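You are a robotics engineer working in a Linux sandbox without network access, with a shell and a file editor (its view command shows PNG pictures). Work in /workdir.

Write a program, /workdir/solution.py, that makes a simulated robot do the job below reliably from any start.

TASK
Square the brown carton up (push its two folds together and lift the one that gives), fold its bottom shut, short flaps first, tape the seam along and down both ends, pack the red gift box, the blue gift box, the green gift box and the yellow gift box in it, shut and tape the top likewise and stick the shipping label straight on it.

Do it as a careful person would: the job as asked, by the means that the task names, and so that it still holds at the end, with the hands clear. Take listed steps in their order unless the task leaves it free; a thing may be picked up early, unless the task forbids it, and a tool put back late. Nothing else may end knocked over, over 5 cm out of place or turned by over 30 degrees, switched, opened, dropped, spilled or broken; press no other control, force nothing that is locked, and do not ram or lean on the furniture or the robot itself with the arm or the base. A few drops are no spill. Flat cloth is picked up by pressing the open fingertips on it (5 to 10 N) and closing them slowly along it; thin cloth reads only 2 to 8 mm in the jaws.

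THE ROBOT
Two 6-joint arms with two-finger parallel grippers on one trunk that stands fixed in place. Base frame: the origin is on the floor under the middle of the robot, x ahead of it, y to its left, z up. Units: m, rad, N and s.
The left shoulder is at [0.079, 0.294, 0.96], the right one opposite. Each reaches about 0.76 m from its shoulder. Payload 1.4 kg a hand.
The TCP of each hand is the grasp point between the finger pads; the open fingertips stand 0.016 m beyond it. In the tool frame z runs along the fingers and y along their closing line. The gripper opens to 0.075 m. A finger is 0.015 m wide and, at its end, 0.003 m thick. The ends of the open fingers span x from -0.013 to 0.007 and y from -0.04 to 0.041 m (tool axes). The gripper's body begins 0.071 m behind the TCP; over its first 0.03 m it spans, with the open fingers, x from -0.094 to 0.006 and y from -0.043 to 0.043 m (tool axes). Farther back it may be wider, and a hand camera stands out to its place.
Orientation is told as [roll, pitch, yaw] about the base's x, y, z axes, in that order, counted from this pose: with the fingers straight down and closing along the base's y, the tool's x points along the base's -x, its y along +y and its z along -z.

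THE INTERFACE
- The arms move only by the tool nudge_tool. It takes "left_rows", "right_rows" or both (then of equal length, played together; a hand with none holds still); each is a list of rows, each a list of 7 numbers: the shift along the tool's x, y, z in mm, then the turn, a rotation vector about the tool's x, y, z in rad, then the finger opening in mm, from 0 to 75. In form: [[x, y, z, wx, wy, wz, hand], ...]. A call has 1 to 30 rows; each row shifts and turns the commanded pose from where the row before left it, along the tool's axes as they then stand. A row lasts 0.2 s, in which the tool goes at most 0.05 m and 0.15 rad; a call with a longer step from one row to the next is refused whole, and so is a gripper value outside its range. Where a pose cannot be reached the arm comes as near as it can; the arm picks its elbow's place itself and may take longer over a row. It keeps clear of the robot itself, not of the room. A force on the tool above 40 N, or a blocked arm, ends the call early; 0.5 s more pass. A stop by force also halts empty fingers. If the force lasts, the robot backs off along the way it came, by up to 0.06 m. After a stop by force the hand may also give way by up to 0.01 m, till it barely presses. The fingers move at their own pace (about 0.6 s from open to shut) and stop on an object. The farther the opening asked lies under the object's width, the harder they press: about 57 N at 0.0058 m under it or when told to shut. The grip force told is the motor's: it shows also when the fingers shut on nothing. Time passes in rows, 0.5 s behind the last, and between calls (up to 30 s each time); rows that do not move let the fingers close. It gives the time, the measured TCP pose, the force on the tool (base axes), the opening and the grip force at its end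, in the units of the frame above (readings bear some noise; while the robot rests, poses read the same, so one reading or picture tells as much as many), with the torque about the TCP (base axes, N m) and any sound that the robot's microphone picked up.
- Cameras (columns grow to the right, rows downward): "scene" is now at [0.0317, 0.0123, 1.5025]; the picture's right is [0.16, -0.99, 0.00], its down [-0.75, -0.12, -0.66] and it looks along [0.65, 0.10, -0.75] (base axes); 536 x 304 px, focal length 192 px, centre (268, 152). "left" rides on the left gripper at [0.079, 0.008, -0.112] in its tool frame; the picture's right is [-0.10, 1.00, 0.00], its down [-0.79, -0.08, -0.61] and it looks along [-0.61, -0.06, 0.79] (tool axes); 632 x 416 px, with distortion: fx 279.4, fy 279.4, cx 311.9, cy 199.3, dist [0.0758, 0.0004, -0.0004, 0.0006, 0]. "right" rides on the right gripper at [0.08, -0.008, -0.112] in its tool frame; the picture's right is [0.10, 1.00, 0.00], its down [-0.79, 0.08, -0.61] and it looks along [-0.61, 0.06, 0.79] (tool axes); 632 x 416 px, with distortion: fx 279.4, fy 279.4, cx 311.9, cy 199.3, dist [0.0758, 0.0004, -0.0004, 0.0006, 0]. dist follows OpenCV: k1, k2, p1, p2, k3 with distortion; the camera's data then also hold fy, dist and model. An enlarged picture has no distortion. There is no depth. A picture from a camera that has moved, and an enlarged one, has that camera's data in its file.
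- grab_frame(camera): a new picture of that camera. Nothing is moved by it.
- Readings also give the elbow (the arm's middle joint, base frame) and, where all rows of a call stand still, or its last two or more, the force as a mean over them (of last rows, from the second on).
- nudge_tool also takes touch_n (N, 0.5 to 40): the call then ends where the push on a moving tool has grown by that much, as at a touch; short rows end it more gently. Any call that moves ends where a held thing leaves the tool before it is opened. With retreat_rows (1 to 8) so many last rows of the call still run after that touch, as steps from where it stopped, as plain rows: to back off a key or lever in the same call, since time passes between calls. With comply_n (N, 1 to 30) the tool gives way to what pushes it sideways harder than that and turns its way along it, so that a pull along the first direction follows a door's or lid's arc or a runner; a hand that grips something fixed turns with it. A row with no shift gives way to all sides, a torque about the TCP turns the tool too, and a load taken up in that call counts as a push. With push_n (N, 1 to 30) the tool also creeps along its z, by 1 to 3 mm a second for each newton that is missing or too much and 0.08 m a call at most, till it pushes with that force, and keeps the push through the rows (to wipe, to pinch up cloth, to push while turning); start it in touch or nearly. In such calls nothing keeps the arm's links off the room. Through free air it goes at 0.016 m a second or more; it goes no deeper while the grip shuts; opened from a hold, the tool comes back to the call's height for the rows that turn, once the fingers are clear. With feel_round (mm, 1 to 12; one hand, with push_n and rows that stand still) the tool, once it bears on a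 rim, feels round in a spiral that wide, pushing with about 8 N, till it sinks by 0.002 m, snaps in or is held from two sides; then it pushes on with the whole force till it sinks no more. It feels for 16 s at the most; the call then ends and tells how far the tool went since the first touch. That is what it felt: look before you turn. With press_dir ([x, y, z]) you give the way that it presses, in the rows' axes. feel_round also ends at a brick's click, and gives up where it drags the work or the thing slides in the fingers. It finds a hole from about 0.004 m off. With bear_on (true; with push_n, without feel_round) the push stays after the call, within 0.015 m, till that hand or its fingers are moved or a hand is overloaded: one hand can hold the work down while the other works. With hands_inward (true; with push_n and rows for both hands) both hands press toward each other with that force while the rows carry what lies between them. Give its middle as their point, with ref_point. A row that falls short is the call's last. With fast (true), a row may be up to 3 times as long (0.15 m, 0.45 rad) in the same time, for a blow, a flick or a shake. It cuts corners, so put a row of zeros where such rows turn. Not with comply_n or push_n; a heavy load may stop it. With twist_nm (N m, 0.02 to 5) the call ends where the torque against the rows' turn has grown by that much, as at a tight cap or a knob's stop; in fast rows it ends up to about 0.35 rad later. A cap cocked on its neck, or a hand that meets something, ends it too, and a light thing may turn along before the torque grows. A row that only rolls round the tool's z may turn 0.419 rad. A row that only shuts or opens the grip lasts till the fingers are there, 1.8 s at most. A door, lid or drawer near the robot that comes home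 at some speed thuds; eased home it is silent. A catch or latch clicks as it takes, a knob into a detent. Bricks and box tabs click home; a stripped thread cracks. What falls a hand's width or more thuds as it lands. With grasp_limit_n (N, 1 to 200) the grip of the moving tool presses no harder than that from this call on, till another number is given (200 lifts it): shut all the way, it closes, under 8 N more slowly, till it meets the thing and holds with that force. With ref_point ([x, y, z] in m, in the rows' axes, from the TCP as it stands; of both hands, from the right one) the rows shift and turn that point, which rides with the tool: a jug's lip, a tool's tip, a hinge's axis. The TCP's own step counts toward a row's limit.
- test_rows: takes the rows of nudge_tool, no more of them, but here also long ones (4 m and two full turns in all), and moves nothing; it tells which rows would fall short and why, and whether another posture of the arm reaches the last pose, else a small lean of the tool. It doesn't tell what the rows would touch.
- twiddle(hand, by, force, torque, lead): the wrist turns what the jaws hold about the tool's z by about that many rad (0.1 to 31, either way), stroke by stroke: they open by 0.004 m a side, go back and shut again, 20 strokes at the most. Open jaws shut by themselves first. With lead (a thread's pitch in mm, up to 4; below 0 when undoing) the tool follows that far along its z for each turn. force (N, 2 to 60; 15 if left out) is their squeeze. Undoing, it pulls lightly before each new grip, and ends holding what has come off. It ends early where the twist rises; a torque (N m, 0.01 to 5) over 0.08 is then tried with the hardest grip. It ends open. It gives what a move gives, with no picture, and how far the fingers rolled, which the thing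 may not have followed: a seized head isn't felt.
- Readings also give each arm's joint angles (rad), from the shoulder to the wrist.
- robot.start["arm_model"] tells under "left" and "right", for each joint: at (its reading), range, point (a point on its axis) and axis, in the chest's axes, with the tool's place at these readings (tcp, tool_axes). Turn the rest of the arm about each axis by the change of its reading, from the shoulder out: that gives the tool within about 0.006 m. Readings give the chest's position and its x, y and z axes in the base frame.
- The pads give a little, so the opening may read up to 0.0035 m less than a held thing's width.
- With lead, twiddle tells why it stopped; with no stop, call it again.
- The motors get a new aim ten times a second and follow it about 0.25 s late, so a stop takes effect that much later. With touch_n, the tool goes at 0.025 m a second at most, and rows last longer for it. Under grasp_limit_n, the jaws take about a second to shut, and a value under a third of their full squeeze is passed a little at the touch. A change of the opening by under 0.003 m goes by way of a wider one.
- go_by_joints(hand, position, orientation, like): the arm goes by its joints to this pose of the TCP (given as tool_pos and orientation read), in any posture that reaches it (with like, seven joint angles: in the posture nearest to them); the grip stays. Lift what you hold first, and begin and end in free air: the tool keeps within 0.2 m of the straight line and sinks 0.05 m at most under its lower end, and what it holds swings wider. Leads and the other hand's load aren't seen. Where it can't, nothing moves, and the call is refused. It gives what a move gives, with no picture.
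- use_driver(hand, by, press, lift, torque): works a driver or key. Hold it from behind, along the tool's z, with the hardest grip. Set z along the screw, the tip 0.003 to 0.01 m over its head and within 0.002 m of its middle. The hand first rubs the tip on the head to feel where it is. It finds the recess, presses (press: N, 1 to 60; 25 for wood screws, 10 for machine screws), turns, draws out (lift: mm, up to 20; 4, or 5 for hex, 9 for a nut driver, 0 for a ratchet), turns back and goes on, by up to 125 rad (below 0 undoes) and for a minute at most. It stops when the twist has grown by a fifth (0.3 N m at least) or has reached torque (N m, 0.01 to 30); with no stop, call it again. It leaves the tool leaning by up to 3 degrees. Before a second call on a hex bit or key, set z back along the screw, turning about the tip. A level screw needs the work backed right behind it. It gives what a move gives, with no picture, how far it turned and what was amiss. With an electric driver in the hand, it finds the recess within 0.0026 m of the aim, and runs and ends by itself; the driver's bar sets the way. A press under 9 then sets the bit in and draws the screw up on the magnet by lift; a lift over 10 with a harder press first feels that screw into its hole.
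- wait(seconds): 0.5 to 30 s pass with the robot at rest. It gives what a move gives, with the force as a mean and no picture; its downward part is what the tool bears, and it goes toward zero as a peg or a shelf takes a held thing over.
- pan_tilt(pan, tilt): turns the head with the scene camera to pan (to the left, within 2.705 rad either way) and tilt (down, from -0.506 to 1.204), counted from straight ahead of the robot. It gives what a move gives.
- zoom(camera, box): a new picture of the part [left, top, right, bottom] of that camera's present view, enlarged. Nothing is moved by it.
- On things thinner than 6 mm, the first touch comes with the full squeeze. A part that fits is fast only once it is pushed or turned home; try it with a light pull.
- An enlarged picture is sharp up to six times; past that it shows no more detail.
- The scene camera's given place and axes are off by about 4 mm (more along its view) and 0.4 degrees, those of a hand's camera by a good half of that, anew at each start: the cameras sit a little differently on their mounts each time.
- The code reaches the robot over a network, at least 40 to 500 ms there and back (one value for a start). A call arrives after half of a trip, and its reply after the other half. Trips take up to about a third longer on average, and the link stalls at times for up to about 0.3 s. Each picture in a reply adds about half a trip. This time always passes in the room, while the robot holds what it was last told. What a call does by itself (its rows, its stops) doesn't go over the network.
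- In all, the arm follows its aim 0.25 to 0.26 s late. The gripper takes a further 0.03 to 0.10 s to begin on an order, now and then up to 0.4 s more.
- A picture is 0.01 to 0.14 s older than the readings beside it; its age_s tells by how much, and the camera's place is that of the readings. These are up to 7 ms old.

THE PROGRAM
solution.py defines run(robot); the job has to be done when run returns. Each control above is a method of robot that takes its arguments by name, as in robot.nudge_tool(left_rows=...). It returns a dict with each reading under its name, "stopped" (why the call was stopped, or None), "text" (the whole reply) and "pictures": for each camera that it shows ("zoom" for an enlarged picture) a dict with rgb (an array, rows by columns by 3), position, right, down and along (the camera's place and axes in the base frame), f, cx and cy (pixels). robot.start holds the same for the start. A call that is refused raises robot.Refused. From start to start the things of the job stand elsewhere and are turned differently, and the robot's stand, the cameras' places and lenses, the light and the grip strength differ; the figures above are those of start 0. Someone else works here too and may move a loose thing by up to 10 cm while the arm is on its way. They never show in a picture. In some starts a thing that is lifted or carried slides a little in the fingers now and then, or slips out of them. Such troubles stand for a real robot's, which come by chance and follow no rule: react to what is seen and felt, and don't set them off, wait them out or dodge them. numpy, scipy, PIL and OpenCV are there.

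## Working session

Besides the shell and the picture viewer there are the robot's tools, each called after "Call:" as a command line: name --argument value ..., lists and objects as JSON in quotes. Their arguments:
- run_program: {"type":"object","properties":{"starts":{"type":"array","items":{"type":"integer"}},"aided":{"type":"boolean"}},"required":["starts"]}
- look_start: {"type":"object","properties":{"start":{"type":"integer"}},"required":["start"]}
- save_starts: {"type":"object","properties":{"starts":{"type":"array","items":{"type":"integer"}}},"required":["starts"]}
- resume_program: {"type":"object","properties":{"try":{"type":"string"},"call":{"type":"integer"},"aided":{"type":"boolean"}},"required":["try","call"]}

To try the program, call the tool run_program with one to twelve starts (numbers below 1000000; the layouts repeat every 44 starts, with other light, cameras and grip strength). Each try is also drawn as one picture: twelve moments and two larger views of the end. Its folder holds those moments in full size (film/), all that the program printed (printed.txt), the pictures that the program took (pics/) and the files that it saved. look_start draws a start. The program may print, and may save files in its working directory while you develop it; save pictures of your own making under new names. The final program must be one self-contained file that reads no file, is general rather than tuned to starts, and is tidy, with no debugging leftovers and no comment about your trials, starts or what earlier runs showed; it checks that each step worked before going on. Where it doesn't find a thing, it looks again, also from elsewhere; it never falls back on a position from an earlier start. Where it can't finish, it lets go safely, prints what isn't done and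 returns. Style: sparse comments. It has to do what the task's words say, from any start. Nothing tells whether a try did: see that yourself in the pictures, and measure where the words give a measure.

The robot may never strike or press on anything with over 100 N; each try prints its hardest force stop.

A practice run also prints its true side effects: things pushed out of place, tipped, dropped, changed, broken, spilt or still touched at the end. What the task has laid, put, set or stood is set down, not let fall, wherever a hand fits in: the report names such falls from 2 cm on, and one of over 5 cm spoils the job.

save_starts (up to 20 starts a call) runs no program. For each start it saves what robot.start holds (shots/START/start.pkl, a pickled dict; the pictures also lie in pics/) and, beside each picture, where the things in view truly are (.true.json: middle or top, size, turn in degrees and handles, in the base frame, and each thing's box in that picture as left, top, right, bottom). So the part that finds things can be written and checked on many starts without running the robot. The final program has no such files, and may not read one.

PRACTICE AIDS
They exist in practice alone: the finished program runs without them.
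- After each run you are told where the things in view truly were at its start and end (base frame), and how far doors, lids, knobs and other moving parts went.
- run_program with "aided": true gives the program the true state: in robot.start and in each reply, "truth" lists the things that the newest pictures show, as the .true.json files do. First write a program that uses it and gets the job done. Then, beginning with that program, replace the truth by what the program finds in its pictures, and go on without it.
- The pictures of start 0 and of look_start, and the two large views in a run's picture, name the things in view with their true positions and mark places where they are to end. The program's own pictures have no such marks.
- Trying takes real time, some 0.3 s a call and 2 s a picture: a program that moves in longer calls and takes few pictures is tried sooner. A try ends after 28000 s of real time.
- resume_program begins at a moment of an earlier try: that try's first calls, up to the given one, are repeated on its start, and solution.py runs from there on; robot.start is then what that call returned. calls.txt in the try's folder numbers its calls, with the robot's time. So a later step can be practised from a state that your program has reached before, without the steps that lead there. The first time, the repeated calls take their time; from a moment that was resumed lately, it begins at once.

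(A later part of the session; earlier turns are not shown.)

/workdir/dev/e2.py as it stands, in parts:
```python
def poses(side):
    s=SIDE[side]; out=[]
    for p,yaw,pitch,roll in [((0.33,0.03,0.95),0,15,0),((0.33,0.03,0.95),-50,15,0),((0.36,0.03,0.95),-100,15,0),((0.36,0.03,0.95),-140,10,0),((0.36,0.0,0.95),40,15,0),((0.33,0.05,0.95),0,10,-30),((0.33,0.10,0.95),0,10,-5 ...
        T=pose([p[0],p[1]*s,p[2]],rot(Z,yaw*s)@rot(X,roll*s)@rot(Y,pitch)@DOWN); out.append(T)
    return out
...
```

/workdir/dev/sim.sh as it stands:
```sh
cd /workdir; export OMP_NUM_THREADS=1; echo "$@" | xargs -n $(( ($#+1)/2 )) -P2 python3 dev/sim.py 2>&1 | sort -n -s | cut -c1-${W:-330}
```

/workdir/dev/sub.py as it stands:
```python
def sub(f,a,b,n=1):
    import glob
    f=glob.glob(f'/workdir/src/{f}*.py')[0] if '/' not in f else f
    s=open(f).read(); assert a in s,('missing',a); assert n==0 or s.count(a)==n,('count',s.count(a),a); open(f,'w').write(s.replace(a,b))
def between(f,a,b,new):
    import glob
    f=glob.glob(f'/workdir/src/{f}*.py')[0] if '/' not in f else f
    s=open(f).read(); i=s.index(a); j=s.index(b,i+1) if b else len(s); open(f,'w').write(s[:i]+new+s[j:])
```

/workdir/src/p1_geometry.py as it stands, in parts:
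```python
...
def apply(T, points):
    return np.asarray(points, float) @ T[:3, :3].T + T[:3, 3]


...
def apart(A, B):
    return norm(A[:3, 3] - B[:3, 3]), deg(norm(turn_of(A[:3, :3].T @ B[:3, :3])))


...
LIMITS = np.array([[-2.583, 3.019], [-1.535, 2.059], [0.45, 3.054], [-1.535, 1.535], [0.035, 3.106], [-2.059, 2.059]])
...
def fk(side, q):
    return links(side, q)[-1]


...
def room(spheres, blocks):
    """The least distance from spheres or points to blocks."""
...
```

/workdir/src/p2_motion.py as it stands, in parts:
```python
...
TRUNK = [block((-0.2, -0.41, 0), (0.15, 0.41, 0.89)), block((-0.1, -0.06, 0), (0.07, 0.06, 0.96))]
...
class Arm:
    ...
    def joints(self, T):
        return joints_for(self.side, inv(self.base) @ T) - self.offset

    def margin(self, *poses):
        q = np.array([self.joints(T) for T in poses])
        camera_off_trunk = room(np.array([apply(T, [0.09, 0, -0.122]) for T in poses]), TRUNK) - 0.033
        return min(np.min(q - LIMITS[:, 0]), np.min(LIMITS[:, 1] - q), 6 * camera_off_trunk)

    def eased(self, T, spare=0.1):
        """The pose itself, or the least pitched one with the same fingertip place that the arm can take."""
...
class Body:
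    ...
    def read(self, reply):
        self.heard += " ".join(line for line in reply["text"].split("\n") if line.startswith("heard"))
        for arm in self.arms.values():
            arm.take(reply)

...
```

```bash
cd /workdir; grep -A2 "   > " runs/054_start6/notes.txt | grep "#" | sed 's/ b\[.*//' | cut -c1-140; c=$(grep "press_tail" runs/054_start14/notes.txt | sed -n 5p | awk '{print $1}' | tr -d '#'); sed -n "/== 17/,/#$((c+9)) /p" runs/054_start14/notes.txt | grep -v take_gun | tail -22 | sed 's/ t0//; s/ w[0-9]* b\[[-0-9 ]*\]//; s/d(0 0) //' | cut -c1-130; cat > /tmp/e.py <<'EOF'
exec(open('/workdir/dev/sub.py').read())
between('p2','    def margin(self, *poses):','    def eased(','''    def margin(self, *poses):
        """What the joints have to spare (rad). Beyond the stretched arm's reach it falls with the distance."""
        q = np.array([self.joints(T) for T in poses])
        spare = np.minimum(q - LIMITS[:, 0], LIMITS[:, 1] - q)
        for k in np.flatnonzero(q[:, 2] < LIMITS[2, 0]):
            spare[k, 2] = -3 * apart(self.base @ fk(self.side, np.clip(q[k], *LIMITS.T) + self.offset), poses[k])[0]
        camera_off_trunk = room(np.array([apply(T, [0.09, 0, -0.122]) for T in poses]), TRUNK) - 0.033
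        return min(spare.min(), 6 * camera_off_trunk)

''')
EOF
python3 /tmp/e.py; W=400 bash dev/sim.sh 19; sed -n '1,62p' src/p6_gifts.py
```

```text
 #173 fold_long_flap:1360 r(470 -8 971) e(-1 1 1) F(0 -2 3) w0 B(384 -12 861) y16 t180 w87
 #175 fold_long_flap:1360 r(470 -8 972) e(-0 1 2) F(1 -2 3) w0 B(384 -12 861) y16 t180 w87
 #176 start_long_flap:1381 l(432 30 1005) e(1 -2 -1) F(-0 -0 -1) w0 B(383 -11 861) y16 t180 w88
 #261 bear_down:1560 l(400 -78 932) e(4 -5 7) F(0 -0 3) w75 B(388 -67 861) y4 t180 w89
 #262 bear_down:1560 l(388 -63 916) e(4 2 0) F(1 -1 9) w75 B(388 -67 861) y4 t180 w89
 #437 stow:1119 l(374 47 778) e(5 -1 4) F(0 -0 -1) w56 r(64 41 0)t0 b(58 -33 0)t0 g(-25 31 -1)t4 y(-23 -33 17)t11 B(409 32 788) y90 t0 w89
 #438 stow:1124 l(374 47 778) e(5 -2 4) F(2 -1 -0) w62 r(65 42 0)t0 b(62 -34 0)t0 g(-27 41 -1)t4 y(-24 -31 -1)t4 B(405 32 787) y89 t0 w89
 #439 stow:1125 l(376 46 800) e(0 0 -3) F(-1 -1 -0) w62 r(65 41 0)t0 b(62 -35 0)t0 g(-27 41 -1)t4 y(-24 -31 -1)t4 B(405 32 787) y90 t0 w89
 #553 bear_down:1560 l(418 -8 857) e(5 -5 6) F(-1 -0 3) w75 B(406 -1 787) y21 t0 w89
 #554 bear_down:1560 l(404 7 842) e(2 5 -1) F(0 1 8) w75 B(406 -1 787) y21 t0 w89
 #566 hold_shut:1389 l(398 2 908) e(1 -1 -4) F(-2 3 -1) w75 B(407 6 787) y21 t[90 90 49 90]
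 #567 hold_shut:1390 l(398 7 842) e(1 5 -1) F(-1 1 12) w75 B(407 7 787) y21 t[90 90 86 90]
 #568 fold_long_flaps:1414 r(464 -161 890) e(0 1 -3) F(-3 1 -0) w0 B(407 7 787) y21 t[90 90 87 90]
 #569 park:891 r(345 -358 1163) e(-1 2 -2) F(1 -0 2) w0 B(407 7 787) y21 t[90 90 87 90]
   box True (402 5 788) 20 c91 (90 90 90 90) | B(407 7 787) y21 t[90 90 87 90]
== 18 tape the top @571 1361s
   found tape gun (466 -457 769) 2
 #581 tape_seam:1638 r(561 -424 999) e(-3 -0 -1) F(-0 -1 -6) w22 B(408 7 787) y20 t[90 - - 90]
 #582 tape_seam:1640 r(538 53 871) e(-5 -4 -10) F(-2 -0 -4) w22 B(408 7 787) y20 t[90 - - 90]
   hold (-41 -18 -24) 21
 #585 fly_roller:1557 (-135 3 -32) p74 T(-126 5 -37) B(408 7 787) y21 t[90 90 87 90] rip
 #586 bear_down:1560 l(403 10 841) e(5 7 -1) F(0 0 14) w75 B(408 7 787) y21 t[90 90 86 90]
 #587 press_tail:1574 (-123 2 -26) p77 T(-124 5 -24) B(407 7 787) y21 t[90 90 86 90]
 #588 inch:1567 (-123 2 -27) p77 T(-125 1 -25) B(407 7 787) y21 t[90 90 86 90]
 #589 inch:1567 (-124 1 -27) p77 T(-126 1 -27) B(407 7 787) y21 t[90 90 86 90]
 #590 inch:1567 (-123 0 -30) p77 T(-127 -0 -28) B(407 7 787) y21 t[90 90 85 90]
 #591 inch:1567 (-123 0 -34) p77 T(-126 -1 -32) B(407 7 787) y21 t[90 90 85 90]
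 #592 inch:1567 (-123 -0 -33) p77 T(-126 -1 -32) B(407 7 787) y21 t[90 90 85 90]
 #593 inch:1567 (-122 -0 -35) p77 T(-126 -1 -32) B(407 7 787) y21 t[90 90 85 90]
 #594 inch:1567 (-123 -0 -35) p77 T(-127 -1 -34) B(407 7 787) y21 t[90 90 85 90]
 #595 inch:1567 (-123 -0 -37) p77 T(-127 -1 -34) B(407 7 787) y21 t[90 90 85 90]
 #596 inch:1567 (-123 -0 -41) p77 T(-125 -1 -38) B(407 7 787) y21 t[90 90 85 90]
19 [ 0.42 -0.07]  []rbg 541s 200c cpu6 g: the left hand cannot reach its work ['<lambda>:17', 'pack:175', 'pick:34', 'pick:58', 'hop:218', 'swing:210'] 


# ---------------------------------------------------------------- gift boxes

def hold_of(pitch, along=0.0, roll=0.0, flip=0):
    return pose(R=rot(Z, flip)) @ tip([along, 0, 0.003], rot(X, roll) @ rot(Y, pitch) @ DOWN)


# Pitch and place of the hold, and the berth along and across the carton, that leave room for the hand and its camera.
BERTHS = {"red": ((-20, -0.012), 0.063, 1), "blue": ((-20, -0.012), 0.063, -1),
          "green": ((5, 0.02), -0.032, 1), "yellow": ((5, 0.02), -0.032, -1)}
HOLDS = sorted(itertools.product(range(-40, 41, 10), (0, -0.018, 0.018), (0, -8, 8, -15, 15), (0, 180)),
               key=lambda h: abs(h[0] + 8) + 1500 * abs(h[1]) + 4 * abs(h[2]))
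FINGER_ROOM = grid((-0.045, 0.045), (-0.06, 0.06), count=6)
CARRY = TABLE + 0.085


class Packer(Bench):
    def fits_hand(self, hand, colour, jaw=75):
        if self.left.margin(hand, shifted(hand, 0.05 * Z + 0.01 * unit(hand[:3, 3] - SHOULDER["left"]))) < 0.05:
            return False
        spheres = arm_balls("left", hand, jaw)
        return (min(spheres[:, 2] - spheres[:, 3]) > TABLE + 0.002 and max(spheres[:, 1] + spheres[:, 3]) < self.wall
                and room(spheres, self.things(colour) + self.carton()[1:]) > 0.002)

    def packing_hold(self, colour, T):
        holds = ((*BERTHS[colour][0], roll, flip) for roll in (0, -6, 6) for flip in (0, 180))
        return next((hold for hold in holds if self.fits_hand(T @ hold_of(*hold), colour)), None)

    def ready(self, colour, T):
        return apply(T, GIFT_BLOCK)[:, 1].min() > self.place[1, 3] + 0.28 and self.packing_hold(colour, T) is not None

    def free_spots(self, colour):
        """Places at the left of the table where a gift box may wait, the outermost first."""
        xs = np.arange(max(0.28, self.front + 0.06), 0.55, 0.015)
        ys = np.arange(min(0.52, self.wall - 0.075), self.place[1, 3] + 0.31, -0.015)
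        others = self.things(colour) + self.carton()
        fingers = [apply(T, FINGER_ROOM) for c, T in self.gifts.items() if c != colour]
        spots = sorted(itertools.product(xs, ys, (0, -30, -60, -90)), key=lambda s: -abs(s[0] - xs.mean()) - 0.7 * s[1] - s[2] / 2000)
        for x, y, yaw in spots:
            T = level(x, y, TABLE + GIFT[2] / 2, yaw)
            if (room(apply(T, FINGER_ROOM), others) > 0.008 and all(room(f, [apply(T, GIFT_BLOCK)]) > 0.004 for f in fingers)
                    and all(self.ready(colour, slid(T, d)) for d in ((0.008, 0.008, 0), (0, -0.008, 0)))):
                yield T

    def shifting_hold(self, colour, T, spot=None):
        return next((hold for hold in HOLDS if self.fits_hand(T @ hold_of(*hold), colour)
                     and (spot is None or self.fits_hand(spot @ hold_of(*hold[:2]), colour))), None)

    def travel_height(self):
        return TABLE + 0.12 if self.box is None else np.max(self.carton(), (0, 1))[2] + 0.06

    def pick(self, colour, choose):
        """Takes a gift box up with the hold that choose gives for it. Gives that hold, or None."""
        T, arm = self.gifts[colour], self.left
        if (hold := choose(T)) is None:
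            return None
        self.hop(self.travel_height(), left=arm.eased(shifted(T @ hold_of(*hold), 0.07 * Z), 0.03), jaw=75, rest=2, grasp_limit_n=200)
        seen = gift_in(self.eyes.look("left"), colour, where=lambda other: apart(other, T)[0] < 0.06)
        seen = self.find_gift(colour) if seen is None else seen
        seen = self.gifts[colour] = level(*seen[:3, 3], yaw_of(T) + wrap(yaw_of(seen) - yaw_of(T), 180))
        hand = seen @ hold_of(*hold)
```

```bash
cd /workdir; ls; wc -l src/*; ls dev | head -100
```

```text
dev
m.png
m2.png
pics
runs
shots
solution.py
src
src_bak_047
start0
  216 src/p1_geometry.py
  238 src/p2_motion.py
  202 src/p3_vision.py
  208 src/p4_eyes.py
  109 src/p5_job.py
  179 src/p6_gifts.py
  270 src/p7_fold.py
  237 src/p8_tape.py
   84 src/p8z_label.py
   66 src/p9_job.py
 1809 total
a1.py
a2.py
a3.py
a4.py
base0.py
c1.py
c10.py
c11.py
c12.py
c13.py
c14.py
c15.py
c16.py
c17.py
c18.py
c19.py
c2.py
c20.py
c3.py
c4.py
c5.py
c6.py
c7.py
c8.py
c9.py
core.py
debug.py
e1.py
e10.py
e11.py
e12.py
e13.py
e14.py
e15.py
e16.py
e2.py
e3.py
e4.py
e5.py
e6.py
e7.py
e8.py
e9.py
ec.py
fake.py
g1.py
g2.py
g3.py
k1.py
k10.py
k11.py
k12.py
k13.py
k14.py
k15.py
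k16.py
k17.py
k18.py
k19.py
k2.py
k3.py
k4.py
k5.py
k6.py
k7.py
k8.py
k9.py
kin.py
last.sh
lib.py
mk.sh
mont.py
n.sh
s.sh
sim.py
sim.sh
sim2.py
st.py
sub.py
t1.py
t2.py
tools.py
x1.py
x2.py
x3.py
x4.py
x5.py
x6.py
x7.py
x8.py
x9.py
```

```bash
cd /workdir; cat src/p1_geometry.py src/p2_motion.py
```

```text
"""Erects a carton, tapes its bottom, packs four gift boxes, tapes its top and labels it."""
import itertools
import re

import cv2
import numpy as np
from scipy.ndimage import map_coordinates, median_filter
from scipy.optimize import least_squares
from scipy.spatial.transform import Rotation

TABLE, TABLE_WIDTH = 0.74, 1.3
X, Y, Z = np.eye(3)
DOWN = np.diag([-1.0, 1.0, -1.0])
SIDE = {"left": 1.0, "right": -1.0}
rad, deg, norm = np.radians, np.degrees, np.linalg.norm


class Trouble(Exception):
    pass


# ---------------------------------------------------------------- geometry

def vec(*v):
    return np.array(v, float)


def unit(v):
    return np.asarray(v, float) / norm(v)


def sin(degrees):
    return np.sin(rad(degrees))


def cos(degrees):
    return np.cos(rad(degrees))


def wrap(degrees, period=360):
    return (degrees + period / 2) % period - period / 2


def turn(vector):
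    return cv2.Rodrigues(np.array(vector, float))[0]


def turn_of(R):
    return Rotation.from_matrix(R).as_rotvec()


def rot(axis, degrees):
    return turn(unit(axis) * rad(degrees))


def axes(z, x):
    z = unit(z)
    x = unit(x - z * (z @ x))
    return np.column_stack([x, np.cross(z, x), z])


def pose(p=(0, 0, 0), R=np.eye(3)):
    T = np.eye(4)
    T[:3, :3], T[:3, 3] = R, p
    return T


def small(x):
    return pose(x[:3], turn(x[3:6]))


def level(x, y, z, yaw):
    return pose([x, y, z], rot(Z, yaw))


def yaw_of(T):
    return deg(np.arctan2(T[1, 0], T[0, 0]))


def inv(T):
    return pose(-T[:3, :3].T @ T[:3, 3], T[:3, :3].T)


def apply(T, points):
    return np.asarray(points, float) @ T[:3, :3].T + T[:3, 3]


def shifted(T, d):
    return pose(T[:3, 3] + d, T[:3, :3])


def raised(T, height):
    return shifted(T, max(0.0, height - T[2, 3]) * Z)


def slid(T, x):
    """T moved on the table by x[0], x[1] and turned about its own origin by x[2] degrees."""
    return pose(T[:3, 3] + [x[0], x[1], 0], rot(Z, x[2]) @ T[:3, :3])


def apart(A, B):
    return norm(A[:3, 3] - B[:3, 3]), deg(norm(turn_of(A[:3, :3].T @ B[:3, :3])))


def within(A, B, distance, degrees):
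    return bool(np.all(np.less(apart(A, B), (distance, degrees))))


def blend(A, B, s):
    return pose(A[:3, 3] + s * (B[:3, 3] - A[:3, 3]), A[:3, :3] @ turn(turn_of(A[:3, :3].T @ B[:3, :3]) * s))


def block(low, high):
    return np.array(list(itertools.product(*zip(low, high))), float)


def grid(xs, ys, z=0.0, count=15):
    return np.array([[x, y, z] for x in np.linspace(*xs, count) for y in np.linspace(*ys, count)])


def drum(x, y, radius, low, high):
    return np.array([[x + radius * cos(a), y + radius * sin(a), z] for a in range(0, 360, 15) for z in (low, high)])


def both(f):
    return {side: f(side) for side in SIDE}


# ---------------------------------------------------------------- kinematics

LIMITS = np.array([[-2.583, 3.019], [-1.535, 2.059], [0.45, 3.054], [-1.535, 1.535], [0.035, 3.106], [-2.059, 2.059]])
SHOULDER = both(lambda side: vec(0.06, 0.3 * SIDE[side], 0.96))
FINGERTIP = vec(-0.003, 0, 0.016)


def tip(p, R):
    """The TCP pose that puts the fingertips at p."""
    return pose(p, R) @ pose(-FINGERTIP)


def resting(p, R, jaw=0):
    """The TCP pose with the fingertips over p and their lowest corner at its height."""
    return shifted(tip(p, R), abs(R[2, :2]) @ [0.01, 0.003 + jaw / 2000] * Z)


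def joints_for(side, T):
    s = SIDE[side]
    wrist = apply(T, [-0.044, 0, -0.1663]) - SHOULDER[side]
    yaw = np.arctan2(wrist[1], wrist[0])
    M = turn(-yaw * Z) @ T[:3, :3] @ DOWN
    pitch, roll, spin = np.arctan2(M[0, 2], M[2, 2]), -np.arcsin(np.clip(M[1, 2], -1, 1)), np.arctan2(M[1, 0], M[1, 1])
    r = np.hypot(wrist[0], wrist[1]) - 0.02 + 0.074 * np.sin(pitch)
    h = wrist[2] + 0.074 * np.cos(pitch)
    d, a, b = np.hypot(r, h), 0.264, 0.2522
    bend = np.arccos(np.clip((d * d - a * a - b * b) / (2 * a * b), -1, 1))
    shoulder = np.arctan2(r, h) - np.arctan2(b * np.sin(bend), a + b * np.cos(bend))
    elbow = bend + 0.2402
    return vec(-s * yaw, shoulder, elbow, pitch + np.pi - shoulder - elbow, np.pi / 2 + s * roll, s * spin)


def links(side, q):
    """Frames of the upper arm, the forearm, the wrist and the TCP."""
    s = SIDE[side]
    upper = pose(SHOULDER[side], turn(-s * q[0] * Z)) @ pose([0.02, 0, 0], turn(q[1] * Y))
    fore = upper @ pose([0, 0, 0.264], turn((q[2] - np.pi / 2) * Y))
    wrist = fore @ pose([0.245, 0, 0.06], turn((q[3] - np.pi / 2) * Y))
    hand = wrist @ pose([0, 0, -0.074], turn(s * (q[4] - np.pi / 2) * X) @ turn(s * q[5] * Z) @ DOWN)
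    return upper, fore, wrist, hand @ pose([0.044, 0, 0.1663])


def fk(side, q):
    return links(side, q)[-1]


def jacobian(side, q):
    T = fk(side, q)
    changes = [(fk(side, q + d) - T) / 1e-5 for d in np.eye(6) * 1e-5]
    return np.array([np.r_[D[:3, 3], (D[:3, :3] @ T[:3, :3].T)[[2, 0, 1], [1, 2, 0]]] for D in changes]).T


def balls(T, *runs):
    """Rows of (x, y, z, radius) along straight runs, each given by its two ends and a count."""
    rows = np.concatenate([np.linspace(a, b, n) for a, b, n in runs]) / 1000
    return np.column_stack([apply(T, rows[:, :3]), rows[:, 3]])


def hand_balls(side, T, jaw):
    runs = [((-44, 0, -110, 34), (-44, 0, -200, 36), 4), ((-5, 0, -150, 9), (70, 8 * SIDE[side], -125, 9), 6),
            ((88, 8 * SIDE[side], -122, 16),) * 2 + (1,), ((-12, 0, -86, 20), (-76, 0, -86, 20), 3)]
    for s in (-1, 1):
        y = s * jaw / 2
        runs += [((2, y + 2 * s, 11, 5), (-6, y + 13 * s, -62, 14), 6), ((-9, y + 2 * s, 11, 5), (-62, y + 9 * s, -62, 12), 7),
                 ((-12, 27 * s, -86, 20), (-76, 27 * s, -86, 20), 3)]
    return balls(T, *runs)


def arm_balls(side, T, jaw):
    upper, fore, wrist, _ = links(side, joints_for(side, T))
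    return np.concatenate([hand_balls(side, T, jaw), balls(wrist, ((0, 0, 0, 42), (44, 0, -74, 46), 3)),
                           balls(fore, ((10, 0, 50, 46), (245, 0, 60, 36), 8)), balls(upper, ((0, 0, 0, 48), (0, 0, 264, 48), 7))])


def gap(a, b):
    return np.min(norm(a[:, None, :3] - b[:, :3], axis=-1) - a[:, 3:] - b[:, 3])


def room(spheres, blocks):
    """The least distance from spheres or points to blocks."""
    least = 1.0
    for corners in blocks:
        edges = corners[[4, 2, 1]] - corners[0]
        size = norm(edges, axis=1)
        d = abs((spheres[:, :3] - corners.mean(0)) @ (edges.T / size)) - size / 2
        least = min(least, np.min(norm(np.maximum(d, 0), axis=1) + np.minimum(d.max(1), 0) - spheres[:, 3:].sum(1)))
    return least


# ---------------------------------------------------------------- motion

STIFFNESS = vec(80, 80, 80, 10, 10, 10)
FRICTION = vec(6.5, 7, 7, 24, 19, 15) / 1000
PLAY = 0.002
TRUNK = [block((-0.2, -0.41, 0), (0.15, 0.41, 0.89)), block((-0.1, -0.06, 0), (0.07, 0.06, 0.96))]
RIGHT_SHOULDER = block((0, -0.36, 0.89), (0.12, -0.24, 1))


class Arm:
    """Turns wanted poses and pushes into commands for soft joints with friction, play and false zeros."""

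    def __init__(self, side, reading):
        self.side = side
        self.base, self.offset = np.eye(4), np.zeros(6)
        self.q, self.slack = np.zeros(6), np.zeros(6)
        self.jaw = 75.0
        self.bear()
        self.take(reading)
        self.relax()
        self.command = self.told

    def bear(self, weight=0.0, weight_at=FINGERTIP, push_at=FINGERTIP):
        self.weight, self.weight_at, self.push_at = weight, weight_at, push_at

    def take(self, reading):
        R = Rotation.from_euler("xyz", reading[self.side + "_orientation"]).as_matrix() @ DOWN
        self.told = pose(reading[self.side + "_tool_pos"], R)
        q = joints_for(self.side, self.told)
        self.q, self.slack = q, np.clip(self.slack + self.q - q, -PLAY, PLAY)
        self.angles = [float(a) for a in reading[self.side + "_joint angles"]]
        self.width = reading[self.side + "_width"] * 1000

    @property
    def at(self):
        return self.base @ fk(self.side, self.q + self.slack + self.offset)

    @property
    def end(self):
        return apply(self.at, self.push_at)

    @property
    def miss(self):
        return self.end - apply(self.goal, self.push_at)

    def joints(self, T):
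        return joints_for(self.side, inv(self.base) @ T) - self.offset

    def margin(self, *poses):
        """What the joints have to spare (rad). Beyond the stretched arm's reach it falls with the distance."""
        q = np.array([self.joints(T) for T in poses])
        spare = np.minimum(q - LIMITS[:, 0], LIMITS[:, 1] - q)
        for k in np.flatnonzero(q[:, 2] < LIMITS[2, 0]):
            spare[k, 2] = -3 * apart(self.base @ fk(self.side, np.clip(q[k], *LIMITS.T) + self.offset), poses[k])[0]
        camera_off_trunk = room(np.array([apply(T, [0.09, 0, -0.122]) for T in poses]), TRUNK) - 0.033
        return min(spare.min(), 6 * camera_off_trunk)

    def eased(self, T, spare=0.1):
        """The pose itself, or the least pitched one with the same fingertip place that the arm can take."""
        across = turn(-SIDE[self.side] * self.joints(T)[0] * Z) @ Y
        for angle in sorted(range(-70, 41, 2), key=abs):
            other = tip(apply(T, FINGERTIP), rot(across, angle) @ T[:3, :3])
            if self.margin(other) > spare:
                return other
        return T

    def relax(self):
        self.lead, self.push = np.zeros(6), np.zeros(3)
        self.command, self.goal = self.aim(self.q, self.push), self.at

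    def give(self, q, push):
        R = fk(self.side, q)[:3, :3]
        lift = self.weight * Z
        wrench = np.r_[push + lift, np.cross(R @ self.push_at, push) + np.cross(R @ self.weight_at, lift)]
        return jacobian(self.side, q).T @ wrench / STIFFNESS if wrench.any() else np.zeros(6)

    def aim(self, q, push):
        """The command for these joint angles. The friction of shoulder and elbow grows with what they bear."""
        upper, *frames = links(self.side, q)
        reach = np.array([(T - upper)[:3, 3] for T in frames]) @ np.cross(upper[:3, 1], Z)
        give = self.give(q, push)
        borne = vec(0, reach @ [0.15, 0.19, 0.07] - give[1], 0.07 - give[2], 0, 0, 0)
        return fk(self.side, np.clip(q + give + self.lead * (FRICTION + 0.19 * abs(borne)), LIMITS[:, 0] + 0.01, LIMITS[:, 1] - 0.01))

    def row(self, T, push, relax=False):
        q = self.joints(T)
        step = q - self.joints(self.goal)
        self.lead = np.zeros(6) if relax else np.clip(self.lead + np.clip(step / 0.003, -0.7, 0.7), -1, 1)
        d = inv(self.command) @ self.aim(q, push)
        d = blend(np.eye(4), d, 1 / max(1.0, norm(d[:3, 3]) / 0.049, norm(turn_of(d[:3, :3])) / 0.148))
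        self.command, self.goal, self.push = self.command @ d, T, push
        return [*(d[:3, 3] * 1000).tolist(), *turn_of(d[:3, :3]).tolist(), self.jaw]

    def command_before(self, rows):
        T = self.command
        for row in reversed(rows):
            T = T @ inv(pose(np.divide(row[:3], 1000), turn(np.array(row[3:6]))))
        return T


def as_paths(left, right):
    return {s: [p] if isinstance(p, np.ndarray) else list(p) for s, p in zip(SIDE, (left, right)) if p is not None}


class Body:
    def __init__(self, robot):
        self.robot = robot
        self.arms = both(lambda s: Arm(s, robot.start))
        self.left, self.right = self.arms.values()
        self.heard, self.wall, self.strained = "", 0.48, False

    def read(self, reply):
        self.heard += " ".join(line for line in reply["text"].split("\n") if line.startswith("heard"))
        for arm in self.arms.values():
            arm.take(reply)

    def send(self, rows, **options):
        """Plays rows and tells whether they ran to their end."""
        count = len(next(iter(rows.values())))
        size = int(np.ceil(count / np.ceil(count / 30)))
        for k in range(0, count, size):
            try:
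                reply = self.robot.nudge_tool(**{s + "_rows": r[k:k + size] for s, r in rows.items()}, **options)
            except self.robot.Refused as refusal:
                reply = {**self.robot.wait(seconds=0.5), "stopped": str(refusal)}
            self.read(reply)
            if reply["stopped"] or "out of reach" in reply["text"]:
                self.strained = "blocked" in reply["text"] and all(self.arms[s].push.any() for s in rows)
                measured, short = "is now the measured" in reply["text"], re.search(r"out of reach.*?row (\d+)", reply["text"])
                for s, arm in self.arms.items():
                    guess = arm.told if measured or s not in rows else arm.command_before(rows[s][k + (int(short[1]) if short else 0):])
                    if s in rows:
                        arm.relax()
                    if s in rows or measured:
                        self.command_anew(arm, guess)
                if reply["stopped"] and not self.strained and "left the tool" not in reply["text"]:
                    raise Trouble(f"a move was stopped ({reply['stopped']})")
                return False
        return True

    def command_anew(self, arm, guess):
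        """Rows count from the last command, which a call that is cut short leaves uncertain."""
        orientation = Rotation.from_matrix(arm.command[:3, :3] @ DOWN).as_euler("xyz")
        try:
            self.read(self.robot.go_by_joints(hand=arm.side, position=arm.command[:3, 3].tolist(), orientation=orientation.tolist(), like=arm.angles))
        except self.robot.Refused:
            arm.command = guess

    def move(self, left=None, right=None, speed=0.1, spin=30, jaw=None, push=None, rest=0, exact=False, resume=True, **options):
        """Runs one or both hands through their poses, each pushing (N, base axes) as given for them."""
        paths = as_paths(left, right)
        steps = {s: [self.arms[s].goal] for s in paths}
        pushes = {s: [self.arms[s].push] for s in paths}
        for k in range(max(map(len, paths.values()))):
            legs = {s: (steps[s][-1], p[min(k, len(p) - 1)]) for s, p in paths.items()}
            wanted = {s: np.atleast_2d((push or {}).get(s, np.zeros(3)))[:k + 1][-1] for s in paths}
            seconds = max(max(*np.divide(apart(*legs[s]), (speed, spin)), norm(wanted[s] - pushes[s][-1]) / 18) for s in paths)
            n = max(1, int(np.ceil(seconds / 0.2 - 1e-6)))
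            for s in paths:
                steps[s] += [blend(*legs[s], (i + 1) / n) for i in range(n)]
                pushes[s] += list(np.linspace(pushes[s][-1], wanted[s], n + 1)[1:])
        for s in paths:
            if self.arms[s].margin(*steps[s]) < min(0, self.arms[s].margin(steps[s][0])) - 0.05:
                raise Trouble(f"the {s} hand cannot reach its work")
        rows = {}
        for s in paths:
            arm = self.arms[s]
            if jaw is not None:
                arm.jaw = float(jaw[s] if isinstance(jaw, dict) else jaw)
            rows[s] = [arm.row(T, f) for T, f in zip(steps[s][1:], pushes[s][1:])]
            rows[s] += [arm.row(arm.goal, arm.push) for _ in range(rest + 2 * exact)]
            if exact:
                rows[s].append(arm.row(arm.goal, arm.push, relax=True))
        if not self.send(rows, **options) and resume:
            k = np.argmin(sum(np.array([apart(T, self.arms[s].goal) for T in steps[s]]) @ [1, 0.002] for s in paths))
            self.move(**{s: steps[s][k:] for s in paths}, speed=speed, spin=spin, rest=rest, exact=exact, resume=False,
                      push={s: np.multiply(pushes[s][k:], 0.75 if self.strained else 1) for s in paths}, **options)

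    def rub(self, press, left=None, right=None, drag=0.6, tolerance=0.004, **options):
        """Moves hands that press down on something, making up at each pose for what friction has held them back."""
        paths = as_paths(left, right)
        count = len(next(iter(paths.values())))
        lead = {s: (self.arms[s].at - p[0])[2, 3] * Z for s, p in paths.items()}
        pull = {}
        for k in range(count + 2):
            goals = {s: p[min(k, count - 1)] for s, p in paths.items()}
            for s in paths if k < count else ():
                way = (goals[s] - self.arms[s].at)[:3, 3] * [1, 1, 0]
                pull[s] = drag * way / max(norm(way), 0.008)
            self.move(**{s: shifted(goals[s], lead[s]) for s in paths}, push={s: press * (pull[s] - Z) for s in paths}, **options)
            misses = {s: self.arms[s].end - apply(goals[s], self.arms[s].push_at) for s in paths}
            lead = {s: np.r_[np.clip(lead[s][:2] - 0.8 * misses[s][:2], -0.04, 0.04), max(misses[s][2], 0)] for s in paths}
            if k >= count - 1 and max(norm(miss[:2]) for miss in misses.values()) < tolerance:
                return

    def swing(self, left=None, right=None, speed=0.2, **options):
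        """Free travel: the TCP goes straight from pose to pose while the wrist joints turn evenly."""
        paths = as_paths(left, right)
        steps = {s: [self.arms[s].goal] for s in paths}
        for k in range(max(map(len, paths.values()))):
            legs = {s: (steps[s][-1], p[min(k, len(p) - 1)]) for s, p in paths.items()}
            ends = {s: [joints_for(s, T) for T in legs[s]] for s in paths}
            n = 1 + int(max(max(norm(ends[s][1] - ends[s][0]) / 0.13, apart(*legs[s])[0] / speed / 0.18) for s in paths))
            for s, t in itertools.product(paths, np.linspace(0, 1, n + 1)[1:]):
                by_joints = fk(s, ends[s][0] + t * (ends[s][1] - ends[s][0]))
                straight = pose(blend(*legs[s], t)[:3, 3], by_joints[:3, :3])
                spare = min(0.06, self.arms[s].margin(*legs[s]))
                steps[s].append(legs[s][1] if t == 1 else self.arms[s].eased(self.off_wall(s, straight), spare))
        return self.move(**{s: p[1:] for s, p in steps.items()}, speed=speed, spin=41, **options)

    def off_wall(self, side, T):
        return shifted(T, min(0, self.wall - 0.012 - max(hand_balls(side, T, 75) @ [0, 1, 0, 1])) * Y)

    def hop(self, height, left=None, right=None, **options):
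        """Free travel by way of a height."""
        ways = {s: [self.arms[s].eased(raised(T, height)) for T in (self.arms[s].goal, p[0])] + p for s, p in as_paths(left, right).items()}
        return self.swing(**ways, **options)

    def settle(self, *sides, tolerance=0.002):
        for _ in range(2):
            rows = {}
            for s in sides:
                arm = self.arms[s]
                if norm(arm.miss) > tolerance:
                    arm.lead = np.clip((arm.joints(arm.goal) - arm.q) / 0.003, -1, 1)
                    rows[s] = [arm.row(arm.goal, arm.push, relax=k == 3) for k in range(4)]
            if rows:
                self.send(rows)

    def grip(self, side, jaw, **options):
        self.arms[side].jaw = float(jaw)
        self.send({side: [[0.0] * 6 + [float(jaw)]] * 3}, **options)
        return self.arms[side].width

    def open_slowly(self, side, jaws):
        self.arms[side].jaw = float(jaws[-1])
        self.send({side: [[0.0] * 6 + [float(jaw)] for jaw in jaws]})
```

```bash
cd /workdir; cat src/p5_job.py src/p6_gifts.py
```

```text
# ---------------------------------------------------------------- the bench

PARK = both(lambda s: pose([0.33, 0.36 * SIDE[s], 1.17], rot(Y, -60) @ DOWN))


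class Bench(Body):
    """The robot with what it knows of the things on the table."""

    def __init__(self, robot):
        super().__init__(robot)
        self.eyes = Eyes(robot, self)
        self.flat = self.box = self.gun = self.home = self.label = self.place = self.picked_at = None
        self.gun_out = self.label_out = False
        self.gifts, self.leaflet = {}, []
        self.upper, self.lower, self.corner = OPEN, OPEN, 90

    def carton(self):
        return [apply(self.flat, FLAT_BLOCK)] if self.box is None else list(apply(self.box, carton_parts(self.upper, self.lower)))

    def fittings(self):
        return [*apply(self.gun, GUN_BLOCKS), apply(self.label, FEEDER), *self.leaflet]

    def things(self, but=None):
        return self.fittings() + [apply(T, GIFT_BLOCK) for colour, T in self.gifts.items() if colour != but]

    def park(self, *sides):
        away = {s: PARK[s] for s in sides or [s for s, arm in self.arms.items() if not arm.push.any()] if apart(self.arms[s].goal, PARK[s])[0] > 0.03}
        if away:
            self.hop(TABLE + (0.15 if self.box is None else 0.3), **away)

    def find(self, name, finder, colour, z, size, last=None):
        """Looks where a thing was, then at each patch of its colour, then again with the head turned."""
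        found = None if last is None else finder(self.eyes.zoom(last[:3, 3], size))
        for pan in (0, 0.45, -0.45):
            if found is None:
                self.park()
                self.eyes.face(pan)
                spots = [p for p in (blob.mean(0) for blob in self.eyes.scene.blobs(colour, z)) if near_robot(p)]
                found = next((T for p in spots[:6] if (T := finder(self.eyes.zoom(p, size))) is not None), None)
                if pan:
                    self.eyes.face()
        if found is None:
            raise Trouble(f"the {name} is not to be seen")
        return found

    def find_flat(self):
        self.flat = self.find("carton", flat_in, "card", TABLE, 0.23, self.flat)
        return self.flat

    def find_gun(self):
        self.gun = self.find("tape gun", gun_in, "red", GUN_HEIGHT, 0.21, self.gun)

    def find_label(self):
        self.label = self.find("label", label_in, "paper", LABEL_HEIGHT, 0.1, self.label)

    def find_gift(self, colour):
        finder = lambda view: gift_in(view, colour, where=lambda T: room(T[None, :3, 3], apply(self.gun, GUN_BLOCKS)) > 0.01)
        self.gifts[colour] = self.find(colour + " gift box", finder, "whole " + colour, TABLE + 0.016, 0.07, self.gifts.get(colour))
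        return self.gifts[colour]

    def find_box(self, hands_free=True):
        look = lambda border: carton_in(self.eyes.zoom(np.concatenate(self.carton()), border), self.box, self.upper, self.lower)
        found = look(0.03) or look(0.13)
        if found is None and hands_free:
            found = self.find("carton", lambda view: carton_in(view, self.box, self.upper, self.lower), "card", self.box[2, 3], 0.27)
        if found is not None:
            self.box, self.corner, flaps = found
            self.upper = np.where(self.upper < 60, flaps, self.upper)
        return found is not None

    def confirm_box(self):
        """A last look, with the hands already near."""
        found = carton_in(self.eyes.zoom(np.concatenate(self.carton()), 0.1), self.box, self.upper, self.lower)
        if found is not None and not within(found[0], self.box, 0.016, 8):
            raise Trouble("the carton is no longer where it was")

    def survey(self):
        self.find_flat()
        self.flat = self.eyes.calibrate_head(self.eyes.zoom(apply(self.flat, FLAT)), self.flat)
        for arm, other in ((self.left, self.right), (self.right, self.left)):
            if not any(self.calibrate(arm, other) for _ in range(3)):
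                raise Trouble(f"the {arm.side} hand's camera does not agree with the head's")
        self.find_gun()
        self.home = self.gun
        self.find_label()
        for colour in COLOURS:
            self.find_gift(colour)
        self.leaflet = leaflet_in(self.eyes.scene, self.things() + self.carton())
        self.front, self.wall = table_edges_in(self.eyes.scene, np.array([T[:3, 3] for T in self.gifts.values()]))
        self.choose_place()

    def calibrate(self, arm, other):
        flat, views = self.flat, []
        for T in viewpoints(arm, flat[:3, 3], arm_balls(other.side, other.at, 75)):
            self.swing(**{arm.side: T}, rest=2)
            views.append(self.eyes.look(arm.side))
        self.park(arm.side)
        return apart(flat, self.find_flat())[0] < 0.004 and self.eyes.calibrate_arm(arm, views, flat)

    def choose_place(self):
        area = np.concatenate([grid((-0.122, 0.122), (-0.185, 0.185), 0.03), grid((-0.03, 0.06), (-0.27, -0.185), 0.03)])

        def cost(T):
            free = min(room(apply(T, area), self.fittings()) - 0.025, room(apply(T, area), self.leaflet) - 0.05)
            return 1.5 * abs(T[0, 3] - 0.42) + abs(T[1, 3] + 0.07) + 10 * max(0, -free)

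        self.place = min((level(x, y, TABLE, 0) for x in np.arange(0.37, 0.44, 0.01) for y in np.arange(-0.09, 0.1, 0.01)), key=cost)


# ---------------------------------------------------------------- gift boxes

def hold_of(pitch, along=0.0, roll=0.0, flip=0):
    return pose(R=rot(Z, flip)) @ tip([along, 0, 0.003], rot(X, roll) @ rot(Y, pitch) @ DOWN)


# Pitch and place of the hold, and the berth along and across the carton, that leave room for the hand and its camera.
BERTHS = {"red": ((-20, -0.012), 0.063, 1), "blue": ((-20, -0.012), 0.063, -1),
          "green": ((5, 0.02), -0.032, 1), "yellow": ((5, 0.02), -0.032, -1)}
HOLDS = sorted(itertools.product(range(-40, 41, 10), (0, -0.018, 0.018), (0, -8, 8, -15, 15), (0, 180)),
               key=lambda h: abs(h[0] + 8) + 1500 * abs(h[1]) + 4 * abs(h[2]))
FINGER_ROOM = grid((-0.045, 0.045), (-0.06, 0.06), count=6)
CARRY = TABLE + 0.085


class Packer(Bench):
    def fits_hand(self, hand, colour, jaw=75):
        if self.left.margin(hand, shifted(hand, 0.05 * Z + 0.01 * unit(hand[:3, 3] - SHOULDER["left"]))) < 0.05:
            return False
        spheres = arm_balls("left", hand, jaw)
        return (min(spheres[:, 2] - spheres[:, 3]) > TABLE + 0.002 and max(spheres[:, 1] + spheres[:, 3]) < self.wall
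                and room(spheres, self.things(colour) + self.carton()[1:]) > 0.002)

    def packing_hold(self, colour, T):
        holds = ((*BERTHS[colour][0], roll, flip) for roll in (0, -6, 6) for flip in (0, 180))
        return next((hold for hold in holds if self.fits_hand(T @ hold_of(*hold), colour)), None)

    def ready(self, colour, T):
        return apply(T, GIFT_BLOCK)[:, 1].min() > self.place[1, 3] + 0.28 and self.packing_hold(colour, T) is not None

    def free_spots(self, colour):
        """Places at the left of the table where a gift box may wait, the outermost first."""
        xs = np.arange(max(0.28, self.front + 0.06), 0.55, 0.015)
        ys = np.arange(min(0.52, self.wall - 0.075), self.place[1, 3] + 0.31, -0.015)
        others = self.things(colour) + self.carton()
        fingers = [apply(T, FINGER_ROOM) for c, T in self.gifts.items() if c != colour]
        spots = sorted(itertools.product(xs, ys, (0, -30, -60, -90)), key=lambda s: -abs(s[0] - xs.mean()) - 0.7 * s[1] - s[2] / 2000)
        for x, y, yaw in spots:
            T = level(x, y, TABLE + GIFT[2] / 2, yaw)
            if (room(apply(T, FINGER_ROOM), others) > 0.008 and all(room(f, [apply(T, GIFT_BLOCK)]) > 0.004 for f in fingers)
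                    and all(self.ready(colour, slid(T, d)) for d in ((0.008, 0.008, 0), (0, -0.008, 0)))):
                yield T

    def shifting_hold(self, colour, T, spot=None):
        return next((hold for hold in HOLDS if self.fits_hand(T @ hold_of(*hold), colour)
                     and (spot is None or self.fits_hand(spot @ hold_of(*hold[:2]), colour))), None)

    def travel_height(self):
        return TABLE + 0.12 if self.box is None else np.max(self.carton(), (0, 1))[2] + 0.06

    def pick(self, colour, choose):
        """Takes a gift box up with the hold that choose gives for it. Gives that hold, or None."""
        T, arm = self.gifts[colour], self.left
        if (hold := choose(T)) is None:
            return None
        self.hop(self.travel_height(), left=arm.eased(shifted(T @ hold_of(*hold), 0.07 * Z), 0.03), jaw=75, rest=2, grasp_limit_n=200)
        seen = gift_in(self.eyes.look("left"), colour, where=lambda other: apart(other, T)[0] < 0.06)
        seen = self.find_gift(colour) if seen is None else seen
        seen = self.gifts[colour] = level(*seen[:3, 3], yaw_of(T) + wrap(yaw_of(seen) - yaw_of(T), 180))
        hand = seen @ hold_of(*hold)
        if not within(seen, T, 0.018, 8) or apart(arm.goal, hand)[0] > 0.1:
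            return None
        self.move(left=shifted(hand, 0.03 * Z), speed=0.08, exact=True)
        self.settle("left")
        self.move(left=hand, speed=0.04, exact=True)
        self.picked_at = hand
        self.grip("left", 0, grasp_limit_n=35)
        if not self.holds_gift():
            self.grip("left", 75, grasp_limit_n=200)
        self.move(left=arm.eased(raised(hand, CARRY), 0.03), speed=0.08)
        return hold if self.holds_gift() else None

    def holds_gift(self):
        return self.left.jaw < 48 < self.left.width < 62

    def put(self, hand, jaw):
        self.move(left=hand, speed=0.04)
        self.move(left=shifted(hand, -0.002 * Z), speed=0.02, push={"left": -2 * Z}, rest=2)
        self.grip("left", jaw, grasp_limit_n=200)
        self.move(left=shifted(hand, 0.04 * Z), speed=0.06)

    def shift(self, colour):
        """Sets a gift box on a free spot. Tells whether there was a way to try."""
        for spot in itertools.islice(self.free_spots(colour), 0, 24, 4):
            if apart(spot, self.gifts[colour])[0] < 0.025 and self.ready(colour, self.gifts[colour]):
                break
            if self.shifting_hold(colour, self.gifts[colour], spot):
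                hold = self.pick(colour, lambda T: self.shifting_hold(colour, T, spot))
                if hold:
                    hand = spot @ hold_of(*hold[:2])
                    self.hop(CARRY if self.box is None else self.travel_height(), left=raised(hand, CARRY), speed=0.12)
                    if self.holds_gift():
                        self.put(hand, 75)
                        self.gifts[colour] = spot
                self.park()
                self.find_gift(colour)
                return True
        return False

    def pull(self, colour):
        """Draws a gift box nearer with the fingers hooked over its far edge. Tells whether there was a way to try."""
        T, others = self.gifts[colour], self.things(colour) + self.carton()
        x, y, _ = T[:3, 3] - SHOULDER["left"]
        if np.hypot(x, y) < 0.48 or self.shifting_hold(colour, T):
            return False
        heading = deg(np.arctan2(y, x))
        twist = wrap(heading - yaw_of(T), 180)
        edge = max(apply(T, GIFT / 2 * [(1, 0, 1), (-1, 0, 1), (0, 1, 1), (0, -1, 1)]), key=lambda p: unit((p - T[:3, 3])[:2]) @ [cos(heading), sin(heading)])
        hooks = (pose(edge, rot(Z, heading) @ rot(Y, -lean)) @ tip([0.005 if spin else 0.01, 0, -0.016], rot(Z, spin) @ DOWN)
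                 for lean in range(30, 71, 5) for spin in (0, -90, 90))
        hook = next((H for H in hooks if self.fits_hand(H, colour, 0) and self.left.margin(shifted(H, 0.012 * H[:3, 2])) > 0.03), None)
        for length, aside in itertools.product((0.14, 0.1, 0.07, 0.04), np.sign(twist) * vec(15, 0, 35, -20) if hook is not None else ()):
            way = [-s * length * vec(cos(heading + aside), sin(heading + aside), 0) for s in np.linspace(0.25, 1, 4)]
            if self.left.margin(shifted(hook, way[-1])) > 0.03 and all(
                    room(apply(T, FINGER_ROOM * [0.9, 0.5, 1]) + d, others) > 0.008 and self.fits_hand(shifted(hook, d), colour, 0) for d in way):
                self.hop(self.travel_height(), left=shifted(hook, 0.03 * Z), jaw=0, exact=True)
                self.move(left=hook, speed=0.03, exact=True)
                self.move(left=[shifted(hook, d) for d in way], speed=0.04)
                self.gifts[colour] = shifted(T, way[-1])
                self.park()
                self.find_gift(colour)
                return True
        return False

    def clear_gifts(self):
        for _ in range(16):
            waiting = sorted((c for c in self.gifts if not self.ready(c, self.gifts[c])), key=lambda c: -self.gifts[c][1, 3])
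            in_the_way = (c for c in sorted(self.gifts, key=lambda c: -self.gifts[c][1, 3]) if c not in waiting and any(
                apart(self.gifts[c], self.gifts[w])[0] < 0.14 or self.shifting_hold(w, self.gifts[w]) for w in waiting))
            if not (any(map(self.shift, waiting)) or any(map(self.pull, waiting)) or any(map(self.shift, in_the_way))):
                return

    def floor(self):
        return level(*self.box[:2, 3], TABLE + 2 * BOARD + GIFT[2] / 2, wrap(yaw_of(self.box) + 90, 180) - 90)

    def stow(self, colour, hold):
        """Sets the held gift box down in its berth. Tells whether it was held that far and stayed there."""
        _, along, wall = BERTHS[colour]
        hand = lambda share, up: self.floor() @ pose([along, share * wall * 0.04, up], rot(X, share * wall * 12)) @ hold_of(*hold[:2])
        over, between = (self.left.eased(hand(0, up), 0.05) for up in (0.19, 0.12))
        self.left.bear(1.5)
        self.hop(self.travel_height(), left=over, speed=0.15, exact=True)
        self.confirm_box()
        if self.holds_gift():
            self.move(left=[between, hand(0.3, 0.08)], speed=0.06)
        for share in (1, 1.12, 1.24) if self.holds_gift() else ():
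            self.move(left=hand(share, 0.048), speed=0.04, exact=True)
            self.move(left=hand(share, 0.008), speed=0.03, exact=True)
            if self.left.miss[2] < 0.009:
                break
        self.left.bear()
        if set_down := self.holds_gift():
            self.open_slowly("left", (50, 54, 58, 62))
            self.move(left=self.left.goal @ pose(-0.03 * Z), speed=0.04)
            self.move(left=[hand(0.3, 0.065), between], jaw=40)
            if self.holds_gift():
                raise Trouble(f"the {colour} gift box stays in the fingers")
        self.hop(self.travel_height(), left=over, jaw=75, grasp_limit_n=200)
        return set_down

    def seen_inside(self, colour):
        self.hop(self.travel_height(), left=self.left.eased(self.floor() @ tip([0, 0, 0.19], DOWN)), jaw=75, rest=2)
        view = self.eyes.look("left")
        inside = view.cover([apply(self.box, block((-0.105, -0.07, -0.02), (0.105, 0.07, 0.02)))])
        return np.sum(view.tint("whole faint " + colour) & inside) > 300

    def pack(self, colour):
        for _ in range(6):
            self.park()
            self.find_box()
            if not self.packing_hold(colour, self.find_gift(colour)):
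                self.clear_gifts()
            hold = self.pick(colour, lambda T: self.packing_hold(colour, T))
            if hold and (self.stow(colour, hold) or self.seen_inside(colour)):
                del self.gifts[colour]
                return
        raise Trouble(f"the {colour} gift box does not go into the carton")
```

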